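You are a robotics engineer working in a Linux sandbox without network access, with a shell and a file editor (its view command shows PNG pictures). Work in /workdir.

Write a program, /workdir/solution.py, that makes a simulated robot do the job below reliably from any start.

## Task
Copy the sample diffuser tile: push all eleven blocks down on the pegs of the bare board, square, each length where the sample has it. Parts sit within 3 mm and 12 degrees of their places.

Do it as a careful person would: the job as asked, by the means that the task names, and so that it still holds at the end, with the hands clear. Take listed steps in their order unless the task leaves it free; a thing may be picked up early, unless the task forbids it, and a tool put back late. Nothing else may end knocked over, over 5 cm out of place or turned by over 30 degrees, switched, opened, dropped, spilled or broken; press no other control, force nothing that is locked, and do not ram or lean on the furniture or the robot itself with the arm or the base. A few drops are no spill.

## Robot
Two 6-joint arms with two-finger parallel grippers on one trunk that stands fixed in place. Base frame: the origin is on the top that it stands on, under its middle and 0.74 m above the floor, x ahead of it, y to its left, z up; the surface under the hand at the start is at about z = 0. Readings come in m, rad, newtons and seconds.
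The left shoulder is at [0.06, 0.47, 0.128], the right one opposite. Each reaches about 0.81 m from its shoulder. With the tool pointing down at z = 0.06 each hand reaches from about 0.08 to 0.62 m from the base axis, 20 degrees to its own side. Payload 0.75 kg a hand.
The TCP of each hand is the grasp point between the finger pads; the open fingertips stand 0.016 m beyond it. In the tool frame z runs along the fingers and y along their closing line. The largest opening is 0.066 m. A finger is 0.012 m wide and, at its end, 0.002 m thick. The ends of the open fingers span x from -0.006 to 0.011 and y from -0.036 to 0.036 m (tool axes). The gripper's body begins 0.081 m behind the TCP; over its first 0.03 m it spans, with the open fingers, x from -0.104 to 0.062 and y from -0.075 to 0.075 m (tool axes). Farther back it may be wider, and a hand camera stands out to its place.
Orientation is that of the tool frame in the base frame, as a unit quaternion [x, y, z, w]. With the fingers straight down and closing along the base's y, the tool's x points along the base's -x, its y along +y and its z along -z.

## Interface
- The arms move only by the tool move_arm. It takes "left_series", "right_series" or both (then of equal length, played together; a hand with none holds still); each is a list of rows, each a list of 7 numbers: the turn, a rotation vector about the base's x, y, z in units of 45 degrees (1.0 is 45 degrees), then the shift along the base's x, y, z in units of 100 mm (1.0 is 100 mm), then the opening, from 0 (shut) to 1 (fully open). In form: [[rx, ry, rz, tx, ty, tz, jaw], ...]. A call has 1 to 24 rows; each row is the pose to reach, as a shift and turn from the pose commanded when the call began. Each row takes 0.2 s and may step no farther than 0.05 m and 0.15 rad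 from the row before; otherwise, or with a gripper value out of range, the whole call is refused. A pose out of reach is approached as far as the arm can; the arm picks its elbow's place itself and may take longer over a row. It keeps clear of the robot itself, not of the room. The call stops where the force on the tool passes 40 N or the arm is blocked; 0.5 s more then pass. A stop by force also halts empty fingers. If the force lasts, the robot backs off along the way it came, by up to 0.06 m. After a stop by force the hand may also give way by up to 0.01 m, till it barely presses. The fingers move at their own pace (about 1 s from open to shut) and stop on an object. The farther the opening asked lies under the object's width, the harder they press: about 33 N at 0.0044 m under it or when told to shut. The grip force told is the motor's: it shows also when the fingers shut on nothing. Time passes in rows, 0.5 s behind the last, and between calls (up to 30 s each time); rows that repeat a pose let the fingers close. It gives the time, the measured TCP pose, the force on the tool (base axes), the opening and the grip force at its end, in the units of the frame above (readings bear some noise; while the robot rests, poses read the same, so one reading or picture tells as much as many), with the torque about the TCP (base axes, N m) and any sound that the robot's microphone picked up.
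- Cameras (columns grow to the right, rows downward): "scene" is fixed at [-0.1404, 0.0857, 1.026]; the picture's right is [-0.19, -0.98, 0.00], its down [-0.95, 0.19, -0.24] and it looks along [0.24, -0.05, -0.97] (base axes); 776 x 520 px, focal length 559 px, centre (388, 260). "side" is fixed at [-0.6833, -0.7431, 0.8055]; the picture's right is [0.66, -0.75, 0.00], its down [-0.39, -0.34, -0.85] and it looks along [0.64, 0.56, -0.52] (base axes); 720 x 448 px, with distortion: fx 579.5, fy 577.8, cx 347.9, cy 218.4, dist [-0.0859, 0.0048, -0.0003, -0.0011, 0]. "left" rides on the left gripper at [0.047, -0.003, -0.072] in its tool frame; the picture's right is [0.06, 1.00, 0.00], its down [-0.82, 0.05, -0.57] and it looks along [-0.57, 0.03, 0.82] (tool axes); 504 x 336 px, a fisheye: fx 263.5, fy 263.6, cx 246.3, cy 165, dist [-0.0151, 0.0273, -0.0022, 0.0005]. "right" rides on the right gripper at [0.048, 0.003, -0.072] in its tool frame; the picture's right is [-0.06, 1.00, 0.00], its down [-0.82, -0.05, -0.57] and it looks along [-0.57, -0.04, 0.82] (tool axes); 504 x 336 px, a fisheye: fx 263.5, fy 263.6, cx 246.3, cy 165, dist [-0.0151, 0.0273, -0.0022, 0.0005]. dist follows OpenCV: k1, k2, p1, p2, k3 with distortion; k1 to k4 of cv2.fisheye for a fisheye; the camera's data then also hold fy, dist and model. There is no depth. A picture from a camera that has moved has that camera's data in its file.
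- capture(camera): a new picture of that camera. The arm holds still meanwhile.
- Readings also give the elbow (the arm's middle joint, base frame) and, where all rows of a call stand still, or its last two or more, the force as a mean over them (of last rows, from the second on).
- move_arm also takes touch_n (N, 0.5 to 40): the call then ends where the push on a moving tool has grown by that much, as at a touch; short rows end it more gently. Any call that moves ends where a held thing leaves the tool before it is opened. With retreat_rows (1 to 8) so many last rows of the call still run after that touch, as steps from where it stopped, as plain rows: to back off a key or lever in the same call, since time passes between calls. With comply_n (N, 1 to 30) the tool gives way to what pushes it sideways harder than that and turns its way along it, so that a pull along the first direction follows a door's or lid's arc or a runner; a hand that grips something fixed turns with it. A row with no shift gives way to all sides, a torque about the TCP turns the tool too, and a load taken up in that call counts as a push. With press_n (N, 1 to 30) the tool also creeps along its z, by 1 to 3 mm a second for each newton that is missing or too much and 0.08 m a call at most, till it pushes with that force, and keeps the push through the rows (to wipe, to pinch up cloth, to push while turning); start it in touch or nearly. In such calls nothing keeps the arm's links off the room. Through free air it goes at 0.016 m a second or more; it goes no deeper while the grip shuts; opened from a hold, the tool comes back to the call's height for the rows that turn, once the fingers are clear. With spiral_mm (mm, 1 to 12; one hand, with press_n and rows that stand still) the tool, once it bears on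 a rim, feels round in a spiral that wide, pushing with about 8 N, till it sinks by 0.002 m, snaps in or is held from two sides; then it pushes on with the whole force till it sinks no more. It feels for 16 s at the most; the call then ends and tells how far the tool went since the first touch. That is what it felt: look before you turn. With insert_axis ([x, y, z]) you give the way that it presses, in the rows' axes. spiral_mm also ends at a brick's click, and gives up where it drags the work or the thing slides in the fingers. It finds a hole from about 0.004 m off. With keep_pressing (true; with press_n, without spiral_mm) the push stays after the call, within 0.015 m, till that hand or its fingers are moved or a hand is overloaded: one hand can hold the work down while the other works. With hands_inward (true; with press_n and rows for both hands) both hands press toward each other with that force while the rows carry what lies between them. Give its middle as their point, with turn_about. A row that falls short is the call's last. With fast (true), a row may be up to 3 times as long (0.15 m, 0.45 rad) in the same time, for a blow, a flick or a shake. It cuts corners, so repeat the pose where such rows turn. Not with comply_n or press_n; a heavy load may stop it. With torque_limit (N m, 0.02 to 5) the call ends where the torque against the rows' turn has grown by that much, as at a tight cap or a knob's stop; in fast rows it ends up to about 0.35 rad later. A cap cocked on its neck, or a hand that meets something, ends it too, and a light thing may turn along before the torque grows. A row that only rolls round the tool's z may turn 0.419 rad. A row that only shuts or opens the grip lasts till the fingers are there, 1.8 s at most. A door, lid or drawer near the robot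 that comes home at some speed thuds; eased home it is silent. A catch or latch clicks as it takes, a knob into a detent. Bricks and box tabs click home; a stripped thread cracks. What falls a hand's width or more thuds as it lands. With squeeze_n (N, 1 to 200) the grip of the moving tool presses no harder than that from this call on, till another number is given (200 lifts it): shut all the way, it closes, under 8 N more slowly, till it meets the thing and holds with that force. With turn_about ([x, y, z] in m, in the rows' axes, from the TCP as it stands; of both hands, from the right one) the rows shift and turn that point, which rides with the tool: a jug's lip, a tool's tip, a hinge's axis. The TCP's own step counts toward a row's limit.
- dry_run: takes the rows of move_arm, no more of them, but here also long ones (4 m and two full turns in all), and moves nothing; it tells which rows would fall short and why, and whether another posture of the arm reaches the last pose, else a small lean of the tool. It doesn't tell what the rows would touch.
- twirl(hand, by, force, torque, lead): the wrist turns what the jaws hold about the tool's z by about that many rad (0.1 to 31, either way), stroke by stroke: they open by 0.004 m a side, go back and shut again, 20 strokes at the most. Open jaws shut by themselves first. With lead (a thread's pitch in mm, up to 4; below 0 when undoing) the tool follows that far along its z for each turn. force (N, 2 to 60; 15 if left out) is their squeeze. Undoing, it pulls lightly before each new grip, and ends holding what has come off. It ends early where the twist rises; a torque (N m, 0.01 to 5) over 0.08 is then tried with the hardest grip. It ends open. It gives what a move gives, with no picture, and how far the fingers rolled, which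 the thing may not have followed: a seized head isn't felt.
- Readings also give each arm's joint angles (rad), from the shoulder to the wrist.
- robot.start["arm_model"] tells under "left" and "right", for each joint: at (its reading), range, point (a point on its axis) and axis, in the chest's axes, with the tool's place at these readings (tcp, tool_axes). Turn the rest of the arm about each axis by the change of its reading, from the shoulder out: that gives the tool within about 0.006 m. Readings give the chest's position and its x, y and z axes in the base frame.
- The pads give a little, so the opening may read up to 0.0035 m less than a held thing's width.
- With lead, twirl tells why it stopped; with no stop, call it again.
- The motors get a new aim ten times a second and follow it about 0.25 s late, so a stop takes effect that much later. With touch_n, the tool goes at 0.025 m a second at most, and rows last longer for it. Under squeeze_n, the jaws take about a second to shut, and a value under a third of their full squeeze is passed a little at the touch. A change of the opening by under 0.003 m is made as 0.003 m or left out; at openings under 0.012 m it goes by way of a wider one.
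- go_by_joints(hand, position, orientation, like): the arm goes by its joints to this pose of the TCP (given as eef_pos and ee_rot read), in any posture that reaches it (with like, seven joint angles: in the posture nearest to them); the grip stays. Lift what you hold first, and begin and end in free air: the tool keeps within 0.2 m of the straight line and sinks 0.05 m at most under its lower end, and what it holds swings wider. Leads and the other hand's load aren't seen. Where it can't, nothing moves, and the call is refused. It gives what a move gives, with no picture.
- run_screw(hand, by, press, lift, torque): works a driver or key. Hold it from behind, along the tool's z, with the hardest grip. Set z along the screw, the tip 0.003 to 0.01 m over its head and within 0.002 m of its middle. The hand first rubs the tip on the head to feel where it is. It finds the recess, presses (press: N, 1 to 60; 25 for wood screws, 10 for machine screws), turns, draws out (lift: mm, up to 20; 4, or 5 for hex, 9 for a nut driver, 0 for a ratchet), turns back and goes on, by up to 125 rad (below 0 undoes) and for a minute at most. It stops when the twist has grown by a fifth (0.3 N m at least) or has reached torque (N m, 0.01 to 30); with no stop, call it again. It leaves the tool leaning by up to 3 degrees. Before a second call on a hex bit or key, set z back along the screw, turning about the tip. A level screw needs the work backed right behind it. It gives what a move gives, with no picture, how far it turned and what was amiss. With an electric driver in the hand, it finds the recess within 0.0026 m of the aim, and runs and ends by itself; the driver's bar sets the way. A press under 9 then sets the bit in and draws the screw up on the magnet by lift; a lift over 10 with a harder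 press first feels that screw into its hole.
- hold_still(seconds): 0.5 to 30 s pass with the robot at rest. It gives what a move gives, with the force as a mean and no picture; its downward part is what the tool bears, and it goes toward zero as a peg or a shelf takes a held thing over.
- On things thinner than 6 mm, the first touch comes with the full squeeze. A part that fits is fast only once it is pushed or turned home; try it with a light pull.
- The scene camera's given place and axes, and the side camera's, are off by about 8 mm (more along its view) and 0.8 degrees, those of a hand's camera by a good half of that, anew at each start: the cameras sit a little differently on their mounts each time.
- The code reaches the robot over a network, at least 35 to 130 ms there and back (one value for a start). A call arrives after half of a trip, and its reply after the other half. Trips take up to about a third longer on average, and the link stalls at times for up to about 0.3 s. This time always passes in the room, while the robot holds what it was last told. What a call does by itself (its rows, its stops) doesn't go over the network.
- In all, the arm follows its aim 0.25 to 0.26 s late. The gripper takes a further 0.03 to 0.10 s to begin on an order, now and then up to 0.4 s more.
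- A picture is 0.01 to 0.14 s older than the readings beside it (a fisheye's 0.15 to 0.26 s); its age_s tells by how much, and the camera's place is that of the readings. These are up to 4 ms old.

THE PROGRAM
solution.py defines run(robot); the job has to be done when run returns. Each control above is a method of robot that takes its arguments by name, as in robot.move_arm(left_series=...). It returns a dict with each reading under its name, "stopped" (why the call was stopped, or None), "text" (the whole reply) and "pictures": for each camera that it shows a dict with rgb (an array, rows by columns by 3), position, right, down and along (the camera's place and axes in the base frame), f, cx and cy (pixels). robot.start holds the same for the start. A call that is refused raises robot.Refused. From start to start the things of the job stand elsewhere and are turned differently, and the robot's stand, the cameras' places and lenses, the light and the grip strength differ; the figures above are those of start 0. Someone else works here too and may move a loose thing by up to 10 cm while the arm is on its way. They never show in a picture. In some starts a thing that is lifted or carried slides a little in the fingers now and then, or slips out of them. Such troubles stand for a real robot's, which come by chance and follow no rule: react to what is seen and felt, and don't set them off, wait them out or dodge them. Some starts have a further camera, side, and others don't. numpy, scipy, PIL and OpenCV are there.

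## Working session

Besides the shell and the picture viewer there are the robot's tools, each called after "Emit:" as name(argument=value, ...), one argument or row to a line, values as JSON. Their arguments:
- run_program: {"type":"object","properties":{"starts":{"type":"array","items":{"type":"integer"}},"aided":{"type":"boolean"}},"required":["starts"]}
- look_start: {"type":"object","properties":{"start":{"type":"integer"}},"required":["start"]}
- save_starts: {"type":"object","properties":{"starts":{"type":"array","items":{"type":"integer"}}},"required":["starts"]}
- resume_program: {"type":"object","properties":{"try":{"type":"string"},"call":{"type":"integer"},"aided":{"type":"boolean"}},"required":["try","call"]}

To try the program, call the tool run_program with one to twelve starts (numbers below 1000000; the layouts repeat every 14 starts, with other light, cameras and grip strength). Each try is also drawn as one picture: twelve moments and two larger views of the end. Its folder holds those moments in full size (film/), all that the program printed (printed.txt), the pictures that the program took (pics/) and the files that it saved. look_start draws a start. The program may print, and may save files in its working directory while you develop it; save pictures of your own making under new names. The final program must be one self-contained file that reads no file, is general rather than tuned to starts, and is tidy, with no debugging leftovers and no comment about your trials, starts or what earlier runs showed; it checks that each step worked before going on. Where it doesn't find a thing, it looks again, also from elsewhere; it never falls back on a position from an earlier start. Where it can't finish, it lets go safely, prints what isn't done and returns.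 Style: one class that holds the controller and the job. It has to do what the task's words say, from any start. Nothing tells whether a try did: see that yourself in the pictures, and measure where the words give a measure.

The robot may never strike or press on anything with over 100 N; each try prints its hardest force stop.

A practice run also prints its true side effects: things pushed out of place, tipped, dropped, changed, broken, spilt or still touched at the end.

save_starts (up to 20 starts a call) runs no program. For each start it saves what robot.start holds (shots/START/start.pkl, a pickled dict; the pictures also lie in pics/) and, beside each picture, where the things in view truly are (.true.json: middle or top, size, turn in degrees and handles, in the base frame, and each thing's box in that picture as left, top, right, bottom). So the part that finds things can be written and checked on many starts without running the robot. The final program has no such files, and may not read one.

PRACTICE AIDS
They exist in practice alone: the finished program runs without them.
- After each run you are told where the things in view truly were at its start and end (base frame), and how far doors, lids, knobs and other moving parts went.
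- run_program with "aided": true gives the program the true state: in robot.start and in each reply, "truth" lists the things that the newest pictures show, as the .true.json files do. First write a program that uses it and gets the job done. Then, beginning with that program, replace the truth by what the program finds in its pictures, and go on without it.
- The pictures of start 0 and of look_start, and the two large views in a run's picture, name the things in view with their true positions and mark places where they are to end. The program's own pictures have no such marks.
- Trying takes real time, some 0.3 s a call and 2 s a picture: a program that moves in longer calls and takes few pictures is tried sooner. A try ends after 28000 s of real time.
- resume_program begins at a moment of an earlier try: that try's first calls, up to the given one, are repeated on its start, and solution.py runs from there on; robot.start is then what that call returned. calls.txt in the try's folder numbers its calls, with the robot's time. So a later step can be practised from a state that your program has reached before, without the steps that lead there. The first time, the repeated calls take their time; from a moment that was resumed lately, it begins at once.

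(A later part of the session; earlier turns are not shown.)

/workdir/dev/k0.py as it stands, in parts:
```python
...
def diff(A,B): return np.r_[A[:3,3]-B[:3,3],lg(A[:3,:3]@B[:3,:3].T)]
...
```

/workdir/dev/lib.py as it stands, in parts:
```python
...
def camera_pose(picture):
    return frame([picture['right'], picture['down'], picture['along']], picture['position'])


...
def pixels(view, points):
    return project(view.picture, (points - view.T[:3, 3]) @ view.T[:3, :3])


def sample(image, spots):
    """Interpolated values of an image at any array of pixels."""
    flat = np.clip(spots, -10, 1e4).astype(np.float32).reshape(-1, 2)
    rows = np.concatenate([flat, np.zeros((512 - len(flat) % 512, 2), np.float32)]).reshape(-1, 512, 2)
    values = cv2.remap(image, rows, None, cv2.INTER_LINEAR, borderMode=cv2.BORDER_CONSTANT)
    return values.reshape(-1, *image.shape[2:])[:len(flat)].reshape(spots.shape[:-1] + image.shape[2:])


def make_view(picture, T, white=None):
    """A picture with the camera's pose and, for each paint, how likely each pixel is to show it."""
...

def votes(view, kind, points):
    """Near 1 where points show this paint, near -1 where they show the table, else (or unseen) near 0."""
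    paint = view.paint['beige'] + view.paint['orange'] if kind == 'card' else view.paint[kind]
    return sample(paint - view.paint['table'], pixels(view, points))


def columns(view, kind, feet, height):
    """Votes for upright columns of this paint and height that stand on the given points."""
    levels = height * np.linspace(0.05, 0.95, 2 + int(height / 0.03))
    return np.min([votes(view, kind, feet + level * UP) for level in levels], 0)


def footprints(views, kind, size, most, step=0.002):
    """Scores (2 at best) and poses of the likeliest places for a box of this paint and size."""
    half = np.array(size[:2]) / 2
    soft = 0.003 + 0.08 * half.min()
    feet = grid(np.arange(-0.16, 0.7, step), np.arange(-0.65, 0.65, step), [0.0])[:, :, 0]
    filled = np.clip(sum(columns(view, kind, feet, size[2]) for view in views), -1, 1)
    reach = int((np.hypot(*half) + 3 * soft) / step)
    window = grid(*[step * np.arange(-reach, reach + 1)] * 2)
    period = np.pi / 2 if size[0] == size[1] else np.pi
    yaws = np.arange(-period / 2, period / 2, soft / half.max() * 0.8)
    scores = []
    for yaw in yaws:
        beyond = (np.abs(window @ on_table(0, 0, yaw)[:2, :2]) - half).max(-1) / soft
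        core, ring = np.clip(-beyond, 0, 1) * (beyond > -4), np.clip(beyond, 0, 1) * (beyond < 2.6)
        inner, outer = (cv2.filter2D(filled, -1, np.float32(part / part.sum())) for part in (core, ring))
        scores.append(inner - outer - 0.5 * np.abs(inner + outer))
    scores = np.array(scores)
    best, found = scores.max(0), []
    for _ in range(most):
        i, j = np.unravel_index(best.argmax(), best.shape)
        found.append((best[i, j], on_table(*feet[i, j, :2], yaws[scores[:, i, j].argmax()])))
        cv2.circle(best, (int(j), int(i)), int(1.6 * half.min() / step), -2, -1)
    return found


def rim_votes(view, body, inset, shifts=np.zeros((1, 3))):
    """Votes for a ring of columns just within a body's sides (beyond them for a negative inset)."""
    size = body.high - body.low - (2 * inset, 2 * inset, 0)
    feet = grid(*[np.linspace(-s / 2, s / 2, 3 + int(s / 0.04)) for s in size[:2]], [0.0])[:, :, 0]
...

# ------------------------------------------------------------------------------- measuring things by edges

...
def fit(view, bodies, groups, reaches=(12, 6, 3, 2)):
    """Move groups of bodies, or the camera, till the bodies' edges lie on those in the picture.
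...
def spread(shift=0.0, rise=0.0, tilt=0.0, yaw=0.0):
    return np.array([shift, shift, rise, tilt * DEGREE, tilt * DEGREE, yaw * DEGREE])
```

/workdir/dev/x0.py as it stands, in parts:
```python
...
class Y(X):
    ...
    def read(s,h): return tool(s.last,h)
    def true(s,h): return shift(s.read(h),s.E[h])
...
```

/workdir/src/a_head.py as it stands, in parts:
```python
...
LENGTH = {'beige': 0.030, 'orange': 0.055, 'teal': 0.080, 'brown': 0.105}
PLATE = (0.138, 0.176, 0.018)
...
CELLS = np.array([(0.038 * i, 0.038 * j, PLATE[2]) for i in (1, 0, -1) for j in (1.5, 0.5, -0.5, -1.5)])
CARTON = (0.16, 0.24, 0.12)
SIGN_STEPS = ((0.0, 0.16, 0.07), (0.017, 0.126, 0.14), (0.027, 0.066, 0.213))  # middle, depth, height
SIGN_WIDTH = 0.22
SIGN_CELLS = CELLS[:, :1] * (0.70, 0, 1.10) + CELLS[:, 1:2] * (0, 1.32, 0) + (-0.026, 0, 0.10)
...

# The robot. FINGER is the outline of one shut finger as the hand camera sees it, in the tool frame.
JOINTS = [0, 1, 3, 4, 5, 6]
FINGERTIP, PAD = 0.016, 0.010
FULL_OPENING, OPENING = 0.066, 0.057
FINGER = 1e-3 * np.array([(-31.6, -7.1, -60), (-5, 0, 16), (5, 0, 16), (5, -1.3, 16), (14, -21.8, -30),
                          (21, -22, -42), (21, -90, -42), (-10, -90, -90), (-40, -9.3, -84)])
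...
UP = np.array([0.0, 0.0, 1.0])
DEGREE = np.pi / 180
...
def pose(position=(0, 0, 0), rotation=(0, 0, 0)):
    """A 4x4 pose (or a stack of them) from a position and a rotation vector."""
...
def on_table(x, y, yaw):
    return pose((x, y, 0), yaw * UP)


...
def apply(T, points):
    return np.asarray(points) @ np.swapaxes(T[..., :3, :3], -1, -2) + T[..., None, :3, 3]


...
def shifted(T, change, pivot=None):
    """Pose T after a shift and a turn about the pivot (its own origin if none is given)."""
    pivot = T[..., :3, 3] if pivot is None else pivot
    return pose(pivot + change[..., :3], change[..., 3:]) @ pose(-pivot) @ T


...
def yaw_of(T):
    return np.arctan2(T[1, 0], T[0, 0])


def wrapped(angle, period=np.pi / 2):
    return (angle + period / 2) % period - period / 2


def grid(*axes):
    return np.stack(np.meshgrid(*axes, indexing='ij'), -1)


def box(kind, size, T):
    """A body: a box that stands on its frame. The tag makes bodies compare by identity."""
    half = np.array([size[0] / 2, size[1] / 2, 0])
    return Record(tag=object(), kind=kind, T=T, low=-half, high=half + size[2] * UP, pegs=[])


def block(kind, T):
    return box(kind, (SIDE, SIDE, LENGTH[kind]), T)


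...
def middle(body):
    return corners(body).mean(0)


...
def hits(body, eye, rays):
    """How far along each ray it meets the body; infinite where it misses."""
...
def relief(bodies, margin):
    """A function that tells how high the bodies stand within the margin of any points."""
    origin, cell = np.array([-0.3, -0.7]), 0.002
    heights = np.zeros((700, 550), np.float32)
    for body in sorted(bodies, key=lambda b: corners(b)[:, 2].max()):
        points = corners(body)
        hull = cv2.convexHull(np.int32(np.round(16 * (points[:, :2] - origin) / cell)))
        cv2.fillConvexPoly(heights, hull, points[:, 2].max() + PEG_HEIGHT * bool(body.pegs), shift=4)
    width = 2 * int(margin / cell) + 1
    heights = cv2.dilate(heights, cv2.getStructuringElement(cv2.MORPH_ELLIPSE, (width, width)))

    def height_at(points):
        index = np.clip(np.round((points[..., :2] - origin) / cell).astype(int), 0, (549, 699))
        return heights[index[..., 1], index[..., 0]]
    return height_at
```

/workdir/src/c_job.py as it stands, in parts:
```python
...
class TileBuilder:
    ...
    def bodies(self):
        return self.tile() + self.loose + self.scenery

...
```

Emit:
run_program(
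  starts=[0,1],
  aided=true,
)

```text
start 0: the program ran to its end; ended at 37 s after 22 calls; force stops 0; side effects: none; picture: runs/012_start0/film.png
truly, at the start (base frame, m): pegged diffuser board middle [0.162, -0.006, 0.015], turned -65.0 degrees; medium diffuser block middle [0.02, 0.186, 0.028], turned -102.0 degrees; short diffuser block middle [0.089, -0.236, 0.015], turned -75.0 degrees; long diffuser block middle [0.25, -0.155, 0.04], turned -76.0 degrees; short diffuser block middle [0.128, 0.216, 0.015], turned -99.0 degrees; short diffuser block middle [0.175, -0.326, 0.015], turned -75.0 degrees; extra long diffuser block middle [0.026, 0.094, 0.053], turned -103.0 degrees; long diffuser block middle [0.211, 0.199, 0.04], turned -89.0 degrees; long diffuser block middle [0.003, -0.237, 0.04], turned -72.0 degrees; short diffuser block middle [0.238, 0.269, 0.015], turned -118.0 degrees; extra long diffuser block middle [0.111, -0.159, 0.053], turned -73.0 degrees; medium diffuser block middle [0.206, -0.226, 0.028], turned -109.0 degrees; sample diffuser tile middle [0.391, -0.04, 0.062], turned -83.0 degrees; sample sign middle [0.441, -0.312, 0.107], turned -100.0 degrees; offcuts carton middle [0.5, 0.408, 0.06], turned -86.0 degrees
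truly, at the end (base frame, m): pegged diffuser board middle [0.162, -0.006, 0.015], turned -65.0 degrees; medium diffuser block middle [0.02, 0.186, 0.028], turned -102.0 degrees; short diffuser block middle [0.089, -0.236, 0.015], turned -75.0 degrees; long diffuser block middle [0.25, -0.155, 0.04], turned -76.0 degrees; short diffuser block middle [0.128, 0.216, 0.015], turned -99.0 degrees; short diffuser block middle [0.175, -0.326, 0.015], turned -75.0 degrees; extra long diffuser block middle [0.026, 0.094, 0.053], turned -103.0 degrees; long diffuser block middle [0.211, 0.199, 0.04], turned -89.0 degrees; long diffuser block middle [0.003, -0.237, 0.04], turned -72.0 degrees; short diffuser block middle [0.238, 0.269, 0.015], turned -118.0 degrees; extra long diffuser block middle [0.111, -0.159, 0.053], turned -73.0 degrees; medium diffuser block middle [0.206, -0.226, 0.028], turned -109.0 degrees; sample sign middle [0.441, -0.312, 0.107], turned -100.0 degrees; offcuts carton middle [0.5, 0.408, 0.06], turned -86.0 degrees

start 1: the program ran to its end; ended at 36 s after 22 calls; force stops 0; side effects: none; picture: runs/012_start1/film.png
truly, at the start (base frame, m): pegged diffuser board middle [0.159, -0.03, 0.015], turned -79.0 degrees; medium diffuser block middle [-0.033, 0.087, 0.028], turned -63.0 degrees; short diffuser block middle [0.164, -0.324, 0.015], turned -87.0 degrees; long diffuser block middle [0.177, -0.219, 0.04], turned -110.0 degrees; short diffuser block middle [0.044, 0.186, 0.015], turned -78.0 degrees; short diffuser block middle [0.236, -0.308, 0.015], turned -94.0 degrees; extra long diffuser block middle [0.143, 0.123, 0.053], turned -77.0 degrees; long diffuser block middle [0.163, 0.215, 0.04], turned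 -113.0 degrees; long diffuser block middle [0.025, -0.155, 0.04], turned -63.0 degrees; short diffuser block middle [0.295, 0.224, 0.015], turned -78.0 degrees; extra long diffuser block middle [0.337, -0.122, 0.053], turned -61.0 degrees; medium diffuser block middle [0.085, -0.231, 0.028], turned -122.0 degrees; sample diffuser tile middle [0.402, 0.076, 0.062], turned -82.0 degrees; sample sign middle [0.395, -0.314, 0.107], turned -57.0 degrees; offcuts carton middle [0.5, 0.408, 0.06], turned -86.0 degrees
truly, at the end (base frame, m): pegged diffuser board middle [0.159, -0.03, 0.015], turned -79.0 degrees; medium diffuser block middle [-0.033, 0.087, 0.028], turned -63.0 degrees; short diffuser block middle [0.164, -0.324, 0.015], turned -87.0 degrees; long diffuser block middle [0.177, -0.219, 0.04], turned -110.0 degrees; short diffuser block middle [0.044, 0.186, 0.015], turned -78.0 degrees; short diffuser block middle [0.236, -0.308, 0.015], turned -94.0 degrees; extra long diffuser block middle [0.143, 0.123, 0.053], turned -77.0 degrees; long diffuser block middle [0.163, 0.215, 0.04], turned -113.0 degrees; long diffuser block middle [0.025, -0.155, 0.04], turned -63.0 degrees; short diffuser block middle [0.295, 0.224, 0.015], turned -78.0 degrees; extra long diffuser block middle [0.337, -0.122, 0.053], turned -61.0 degrees; medium diffuser block middle [0.085, -0.231, 0.028], turned -122.0 degrees; sample sign middle [0.395, -0.314, 0.107], turned -57.0 degrees; offcuts carton middle [0.5, 0.408, 0.06], turned -86.0 degrees
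```

```bash
cd /workdir; cat runs/012_start0/trace.txt runs/012_start1/trace.txt; python3 -c "
import pickle,cv2,numpy as np
o=pickle.load(open('runs/012_start0/out.pkl','rb'))
r=lambda k:cv2.resize(o[k]['rgb'][...,::-1],(504,336),interpolation=cv2.INTER_AREA)
cv2.imwrite('tmp/m.png',np.vstack([np.hstack([r(k) for k in ks]) for ks in (('scene','left_park','right_park'),('left_board','left_sample','left_search'),('right_board','right_sample','right_search'))]))"
```

```text
sync [ -0.    -3.78 -21.75  -0.97   6.53   0.08] [  0.  14. -26.   1.  31.   0.]
sync [  0.    -8.14 -18.01  -1.97   2.15   0.19] [  0.  14. -25.   2.  35.   0.]
park [-0.77  1.72 -4.45  0.28  0.55  0.19] [[  3.87  -1.12 -13.78   4.95   5.88   1.41]
 [  4.48  11.04   8.21   1.5    2.49   3.99]]
park [-0.62 -0.5  -1.6   0.    0.44  0.21] [[ 2.64 -1.89 -4.05 -0.01 -1.45  6.28]
 [ 4.49 11.05  8.56  1.5   2.5   3.98]]
left board [-3.52 -0.93 -6.82  1.24  0.29 -0.03] [[ -3.5  -17.97  -9.95   4.95  -2.55  -5.43]
 [  4.43  10.4    8.12   1.5    2.47   3.96]]
left sample [ 0.73  1.53  0.48 -0.13  0.04  0.24] [[  0.97 -14.62 -13.37   3.02  -1.4   -5.32]
 [  4.34  10.09   8.12   1.5    2.47   3.95]]
left search [ 0.95  1.05  4.41 -1.06  0.11 -0.27] [[ 7.58  0.72 -9.69  0.87 -3.01  5.87]
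 [ 4.48 10.04  8.38  1.5   2.47  4.14]]
right board [-1.07  2.89 -8.52 -1.01 -0.03 -0.07] [[ -2.59 -23.49   1.08  -0.01  -1.2   -0.25]
 [  4.45  10.19   8.56   1.5    2.5    3.94]]
right sample [ 0.76 -1.66 -0.3  -0.19  0.1  -0.65] [[  0.4  -21.48  -3.24   0.24  -2.41  -8.22]
 [  4.39  10.19   8.56   1.5    2.5    4.07]]
right search [-1.3  -3.64  1.53  0.94 -0.11  0.45] [[ -8.08   0.54 -13.23   0.24   0.76  -8.93]
 [  4.29   8.84   8.15   1.5    2.5    4.06]]
sync [  0.    -3.76 -23.4    0.01   5.16   0.07] [  0.   8. -16.   0.  30.   0.]
sync [  0.   -12.21 -11.16   0.02  -1.64   0.09] [  0.  26. -46.   0.  45.   0.]
park [-1.22  0.81 -2.42  0.17  0.31 -0.1 ] [[ 1.14  1.74 -9.03  2.98  2.06  3.35]
 [ 4.49 10.94  8.68  1.5   2.5   3.98]]
park [-2.89 -0.56 -2.1  -0.11  0.61 -0.18] [[ 0.95  3.59 -9.3   1.96 -4.84 -1.85]
 [ 4.5  10.92  8.63  1.5   2.49  4.01]]
left board [ -2.16   0.19 -10.     1.38   0.48  -0.09] [[ -1.46 -13.83 -16.5   -1.27   0.74   2.04]
 [  4.48  10.39   8.69   1.5    2.5    3.98]]
left sample [ 3.   -0.64  2.04  0.03 -0.19  0.52] [[  1.96 -21.22   1.16   1.81  -7.6   -3.08]
 [  4.42  11.05   8.69   1.49   2.5    4.05]]
left search [-0.91  3.81  0.03 -1.18  0.12 -0.26] [[ -0.58   5.07 -15.08  -0.19   3.36  -1.3 ]
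 [  4.36  10.98   7.56   1.48   2.5    4.08]]
right board [-1.27  2.63 -8.6  -0.63  0.19  0.06] [[ -2.58 -12.99 -13.51   0.67   5.48  -4.23]
 [  4.47  10.21   8.63   1.5    2.49   3.99]]
right sample [ 1.84  0.12 -1.01 -0.24  0.13 -0.1 ] [[  0.48 -21.58  -2.74   0.67  -1.4   -2.9 ]
 [  4.41  10.2    8.63   1.5    2.49   3.97]]
right search [ 0.06 -3.21  2.98  0.99 -0.11  0.08] [[-1.18 -0.44 -7.58  0.67 -1.8  -3.19]
 [ 4.39  8.92  8.43  1.5   2.49  3.97]]
```

View /workdir/tmp/m.png

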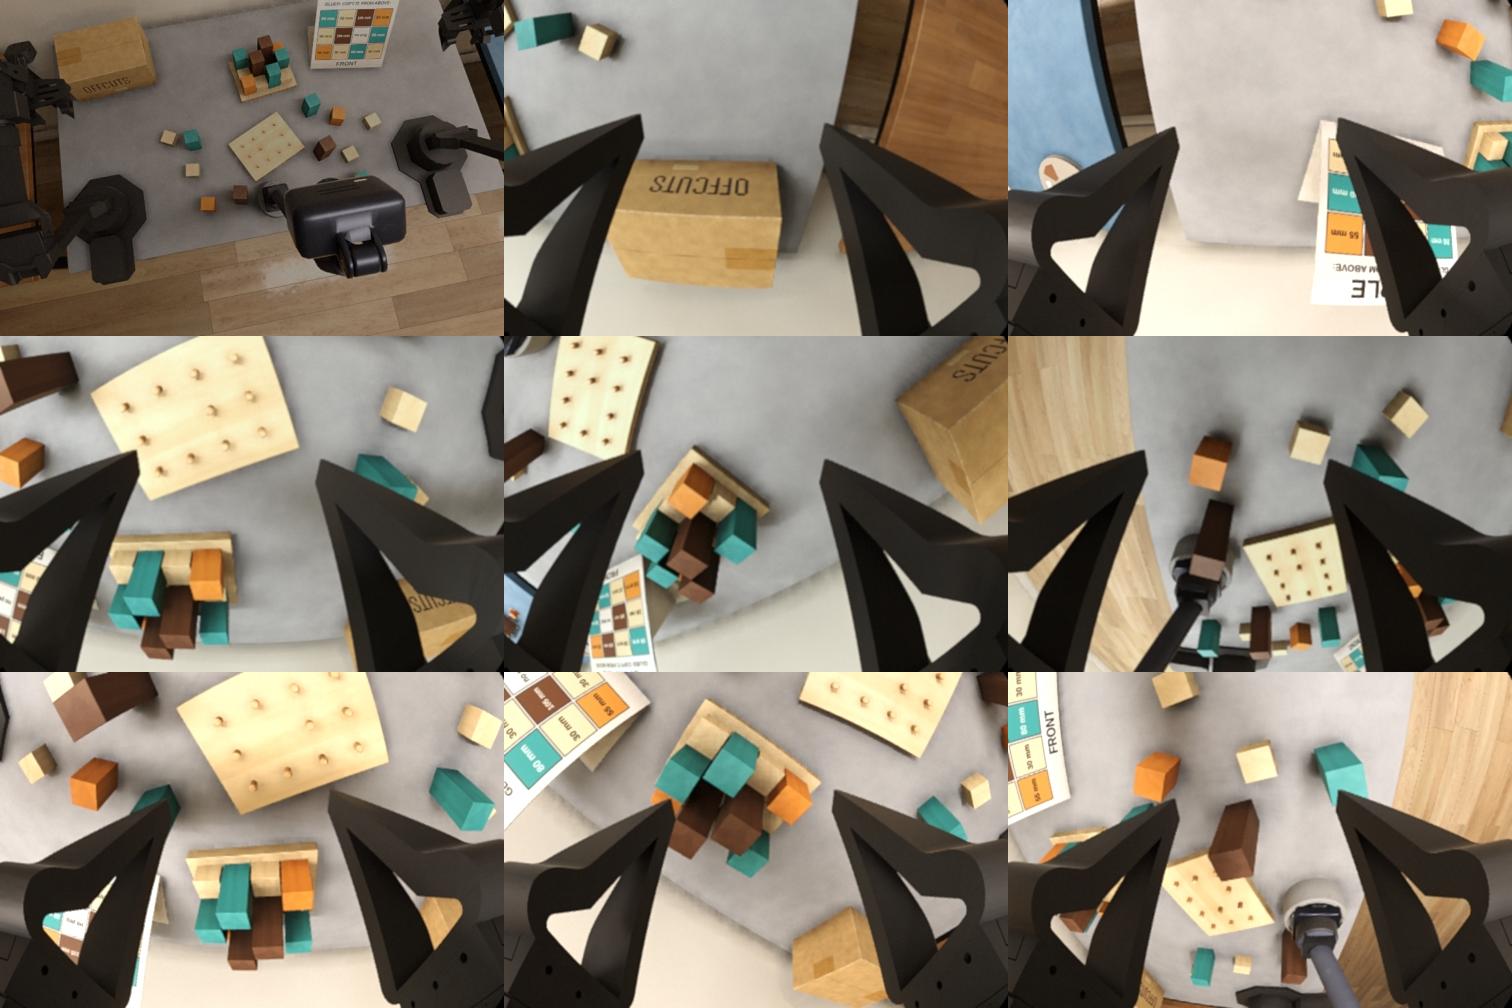

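```bash
cd /workdir; python3 - <<'EOF'
p='/workdir/src/b_see.py';s=open(p).read()
a=s.index('def votes(');b=s.index('# ------------------------------------------------------------------------------- measuring things by edges')
new='''def votes(view, kind, points):
    """Near 1 where points show this paint, near -1 where they show the table, else (or unseen) near 0."""
    paint = sum(view.paint[part] for part in BLENDS.get(kind, [kind]))
    return sample(paint - view.paint['table'], pixels(view, points))


def footprints(view, kind, size, known, most, step=0.002):
    """Scores (2 at best) and poses of the likeliest places, off the known bodies, for a box like this."""
    half = np.array(size[:2]) / 2
    soft = 0.003 + 0.08 * half.min()
    feet = grid(*[np.arange(low - 0.1, high + 0.1, step) for low, high in TABLE], [0.0])[:, :, 0]
    levels = size[2] * np.linspace(0.05, 0.95, 2 + int(size[2] / 0.03))
    filled = np.min([votes(view, kind, feet + level * UP) for level in levels], 0)
    reach = int((np.hypot(*half) + 3 * soft) / step)
    window = grid(*[step * np.arange(-reach, reach + 1)] * 2)
    period = np.pi / 2 if size[0] == size[1] else np.pi
    yaws = np.arange(-period / 2, period / 2, soft / half.max() * 0.8)
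    scores = []
    for yaw in yaws:
        beyond = (np.abs(window @ on_table(0, 0, yaw)[:2, :2]) - half).max(-1) / soft
        core, ring = np.clip(-beyond, 0, 1) * (beyond > -4), np.clip(beyond, 0, 1) * (beyond < 2.6)
        inner, outer = (cv2.filter2D(filled, -1, np.float32(part / part.sum())) for part in (core, ring))
        scores.append(inner - outer - 0.5 * np.abs(inner + outer))
    scores = np.array(scores)
    best, found = np.where(vacant(feet, known, 0.6 * half.min()), scores.max(0), np.float32(-2)), []
    for _ in range(most):
        i, j = np.unravel_index(best.argmax(), best.shape)
        found.append((best[i, j], on_table(*feet[i, j, :2], yaws[scores[:, i, j].argmax()])))
        cv2.circle(best, (int(j), int(i)), int(1.6 * half.min() / step), -2, -1)
    return found


def rim_votes(view, body, inset, motions=np.eye(4)):
    """Votes for a ring of columns just within a body's sides (beyond them for a negative inset)."""
    size = body.high - body.low - (2 * inset, 2 * inset, 0)
    feet = grid(*[np.linspace(-s / 2, s / 2, 3 + int(s / 0.04)) for s in size[:2]], [0.0])[:, :, 0]
    feet = np.concatenate([feet[0], feet[-1], feet[1:-1, 0], feet[1:-1, -1]])
    ends = [apply(motions @ body.T, feet + part * size[2] * UP) for part in (0.1, 0.9)]
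    return np.minimum(*[votes(view, body.kind, points) for points in ends])


def best_slide(view, bodies, shift, turn=0):
    """The slide over the table, within this shift and turn, that best matches the bodies' colours."""
    steps = np.arange(-shift, shift + 1e-4, 0.003)
    changes = grid(steps, steps, [0], [0], [0], np.arange(-turn, turn + 1, 5) * DEGREE).reshape(-1, 6)
    motions = shifted(np.eye(4), changes, middle(bodies[0]))
    score = -2 * ((changes[:, :2] / shift) ** 2).sum(1)
    for body in bodies:
        score += rim_votes(view, body, 0.004, motions).sum(1) - rim_votes(view, body, -0.005, motions).sum(1)
    return motions[score.argmax()]


def read_tile(views, T):
    """The block on each cell of a tile at pose T that explains the pictures best, and how well."""
    kinds = list(LENGTH)
    plate, depths, paints = box('beige', PLATE, T), [], []
    probes = apply(T, grid(*[np.arange(-0.09, 0.09, 0.008)] * 2, np.arange(0.01, 0.13, 0.022)).reshape(-1, 3))
    for view in views:
        eye = view.T[:3, 3]
        depths.append([[hits(block(kind, T @ pose(cell)), eye, probes - eye) for kind in kinds] for cell in CELLS]
                      + [[hits(plate, eye, probes - eye)] * len(kinds)])
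        paints.append([sample(view.paint[kind], pixels(view, probes)) for kind in kinds + ['table']])
    depths, paints = np.concatenate(depths, -1), np.concatenate(paints, -1)
    gain = paints[:-1] - paints[-1]

    def merit(choice):
        depth = depths[np.arange(len(choice)), choice]
        seen = gain[choice[depth.argmin(0)], np.arange(depth.shape[1])]
        return (seen - 0.3 * paints.sum(0))[np.isfinite(depth.min(0))].sum()

    choice = np.zeros(len(CELLS) + 1, int)
    for cell in list(range(len(CELLS)))[::-1] * 3:
        trials = [np.where(np.arange(len(choice)) == cell, k, choice) for k in range(len(kinds))]
        choice = max(trials, key=merit)
    blocks = [block(kinds[k], T @ pose(cell)) for k, cell in zip(choice, CELLS)]
    return merit(choice) - merit(0 * choice), [plate] + blocks


def find_sample(view, known):
    """The plate and the blocks of the finished tile."""
    tiles = []
    for _, T in footprints(view, 'kit', PLATE, known, 3, 0.004):
        tile = [box('beige', PLATE, best_slide(view, [box('kit', PLATE, T)], 0.045, 20) @ T)]
        for _ in range(2):
            tile = read_tile([view], tile[0].T)[1]
            edges = fit(view, tile, [(tile, middle(tile[0]), spread(0.01, yaw=8))])
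        tiles.append((read_tile([view], tile[0].T)[0] * edges.found.mean() ** 2, tile))
    return max(tiles, key=lambda pair: pair[0])[1]


def find_sign(view, pattern, known):
    """The steps of a stair that encloses the sign which shows this pattern; none if it isn't seen."""
    places = grid(*[np.arange(low, high, 0.008) for low, high in TABLE], [0.0]).reshape(-1, 3)
    places = places[vacant(places, known, 0.06)]
    best, T = 0.35, None
    for yaw in np.arange(-60, 61, 8) * DEGREE:
        cells = zip(pattern, apply(on_table(0, 0, yaw), SIGN_CELLS))
        score = np.mean([votes(view, kind, places + cell) for kind, cell in cells], 0)
        if score.max() > best:
            best, T = score.max(), on_table(*places[score.argmax(), :2], yaw)
    return [box('card', (depth, SIGN_WIDTH, height), T @ pose((x, 0, 0)))
            for x, depth, height in SIGN_STEPS if T is not None]


'''
open(p,'w').write(s[:a]+new+s[b:])
p='/workdir/src/a_head.py';s=open(p).read()
s=s.replace("CARTON = (","TABLE = ((-0.09, 0.58), (-0.55, 0.55))\nCARTON = (")
s=s.replace("""

# The robot. FINGER""","""
BLENDS = {'card': ['beige', 'orange'], 'kit': list(LENGTH)}

# The robot. FINGER""")
s=s.replace("""    return height_at
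""","""    return height_at


def vacant(points, bodies, margin):
    \"\"\"Which points lie over the table, farther than the margin from all the bodies.\"\"\"
    low, high = np.transpose(TABLE)
    return ((points[..., :2] > low) & (points[..., :2] < high)).all(-1) & (relief(bodies, margin)(points) == 0)
""")
open(p,'w').write(s)
EOF
cat src/a_head.py src/b_see.py > dev/lib.py; cd dev; cat > t20.py <<'EOF'
from lib import *
import pickle,json,time
np.set_printoptions(precision=2,suppress=True,linewidth=200)
PAT='teal beige brown orange beige brown beige teal orange beige teal beige'.split()
R=[]
for s in range(0,54):
    st=pickle.load(open(f'../shots/{s}/start.pkl','rb'))
    tr={x['name']:x for k in range(s%14,54,14) for x in json.load(open(f'../shots/{k}/pics/000_scene.true.json'))['things']}
    p=st['pictures']['scene'];t0=time.time();v=make_view(p,camera_pose(p))
    f=footprints(v,'beige',PLATE,[],1,.003);B=[box('beige',PLATE,f[0][1])];t1=time.time()
    e=f[0][1][:2,3]-tr['pegged diffuser board']['centre'][:2]
    S=find_sample(v,B);t2=time.time()
    sg=find_sign(v,[b.kind for b in S[1:]],B+S);t3=time.time()
    c=footprints(v,'card',CARTON,B+S+sg,1,.005)[0];t4=time.time()
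    err=lambda T,n:np.r_[(T[:2,3]-e-tr[n]['centre'][:2])*1000,np.degrees(wrapped(yaw_of(T)-np.radians(tr[n]['yaw']+90),np.pi))].round()
    r=np.r_[s,err(S[0].T,'sample diffuser tile'),sum(a!=b.kind for a,b in zip(PAT,S[1:])),err(sg[0].T,'sample sign') if sg else [99]*3,c[0],err(c[1],'offcuts carton')]
    R.append(r)
R=np.array(R);bad=(np.abs(R[:,1:4]).max(1)>8)|(R[:,4]>0)|(np.abs(R[:,5:8]).max(1)>25)|(np.abs(R[:,9:12]).max(1)>25)
print(R[bad]);print(np.median(R,0),np.diff([t0,t1,t2,t3,t4]))
EOF
python3 t20.py
```

```text
[[   0.      0.     -1.      0.      0.   -501.    866.    -26.      0.27   -2.     25.     -4.  ]
 [   1.     -3.      0.      1.      0.     -4.     -1.      3.      0.34   41.     28.     39.  ]
 [   2.     12.    -22.    -90.     10.     10.    438.    -47.      1.04   -9.     -9.      3.  ]
 [   3.     -3.      2.      0.      2.     -5.      2.     -1.      0.83   -7.      9.      7.  ]
 [   4.     -3.     -4.     -1.      0.   -568.    490.    -33.      0.33   -1.     -1.     -4.  ]
 [   5.     -4.     -2.      0.      0.     99.     99.     99.      0.4    -6.      0.     -4.  ]
 [   6.     -4.      1.      0.      5.    158.    687.      2.      0.37  -90.      3.    -55.  ]
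 [   7.     -3.     -0.      1.      0.    -13.     15.      5.      0.28   32.    -41.     90.  ]
 [   8.      5.     27.     90.     11.     90.    660.      6.      0.19 -471.   -472.    -87.  ]
 [   9.      9.     24.     90.     10.   -492.    775.    -60.      0.14 -565.   -937.     24.  ]
 [  11.      2.     -7.     -2.      2.   -398.    863.    -14.      0.97   10.    -16.      3.  ]
 [  12.      4.     20.     89.     10.   -498.     27.      6.      1.13    4.     -9.      3.  ]
 [  13.     -2.     -2.     -0.      0.   -488.   -249.      3.      0.29    5.     56.     60.  ]
 [  14.     -0.     -4.     -1.      1.      2.    -29.     -2.      1.1    14.      5.      3.  ]
 [  15.     -8.     -0.      1.      1.     -6.      4.      3.      0.35   11.     46.     39.  ]
 [  16.     -1.     -2.     -0.      1.    -22.    -12.      1.      1.12    1.     -8.     -1.  ]
 [  17.     25.      3.     90.      7.   -468.    571.     15.      0.7    12.      9.     -1.  ]
 [  18.     -2.      2.      0.      1.    -14.     17.      7.      0.19 -452.   -450.     75.  ]
 [  19.     -3.     -2.     -0.      0.    -16.      5.      1.      0.21   35.    -58.     86.  ]
 [  21.      1.     -3.     -0.      0.      6.     -1.     -3.      0.12   60.     65.     32.  ]
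 [  22.     -5.      2.     -0.      0.     -5.     31.      6.      0.19 -586.   -359.     90.  ]
 [  26.      4.     28.    -89.     10.     99.     99.     99.      0.18   11.      4.     -8.  ]
 [  27.      0.     -4.     -1.      1.     12.    -16.     -5.      0.78   17.      0.      7.  ]
 [  28.     -1.      1.      0.      1.     14.    -21.     -2.      0.24 -509.    154.     75.  ]
 [  29.     -5.      2.      1.      0.     14.     -2.     -5.      0.36    5.    -26.     -1.  ]
 [  30.     24.     14.     90.      7.     -7.    571.      1.      0.21 -593.    107.     -4.  ]
 [  31.      4.     -1.     -1.      0.     12.     -1.      7.      0.55   23.     26.      3.  ]
 [  32.     -3.     -3.     -1.      1.     20.    -12.     -1.      0.16   -8.    -17.     -1.  ]
 [  33.     -1.      2.      0.      1.      9.    -19.      1.      0.08  -26.      2.    -19.  ]
 [  34.     -2.     -3.     -0.      0.    -16.     17.     -6.      0.11 -586.   -333.    -58.  ]
 [  35.      1.     -0.      0.      0.     99.     99.     99.      0.5    11.    -33.     -4.  ]
 [  36.      9.     20.     89.     11.   -391.    761.    -58.      0.14 -555.   -965.     50.  ]
 [  37.     -1.     -1.     -0.      0.   -536.    782.    -36.      0.21   -7.    -16.     -1.  ]
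 [  38.      2.      0.      0.      1.      0.      8.      9.      0.14   64.   -923.    -58.  ]
 [  39.     -1.     -1.     -0.      0.   -482.     33.     42.      0.33    3.      4.     -8.  ]
 [  40.      6.     26.    -89.     11.     99.     99.     99.      0.15   30.    -34.    -87.  ]
 [  42.     -1.     -2.     -0.      0.     11.     -0.     -2.      0.2  -592.     47.     50.  ]
 [  43.      1.     -0.     -0.      2.    -26.     20.      3.      0.71   30.     66.     86.  ]
 [  45.     -4.      0.      0.      2.    161.    779.     23.      0.26 -586.   -356.     75.  ]
 [  46.     -5.     -3.     -0.      1.      9.    -14.     -1.      0.74   -2.    -11.      3.  ]
 [  47.     24.     -8.     90.      6.   -540.     -4.    -15.      0.91    8.     -8.      3.  ]
 [  48.     -3.      4.      1.      0.    -18.      8.      2.      0.11 -530.   -943.     42.  ]
 [  49.      5.      2.      1.      1.     12.    -28.     -3.      0.21 -598.   -289.     50.  ]
 [  50.     42.     16.     -0.     10.     30.    -24.    -18.      0.77    2.     10.     -1.  ]
 [  51.      3.     -0.     -0.      1.     99.     99.     99.      0.19   -4.     10.     -1.  ]
 [  52.     -3.      0.     -0.      0.   -479.     92.     17.      0.74    8.    -21.     24.  ]
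 [  53.     -2.     -0.     -1.      0.     99.     99.     99.      0.4     0.     -4.     -4.  ]]
[26.5  -1.    0.    0.    1.   -5.   12.5   1.    0.33 -1.5  -4.5   3.  ] [0.67 1.13 0.18 0.31]
```

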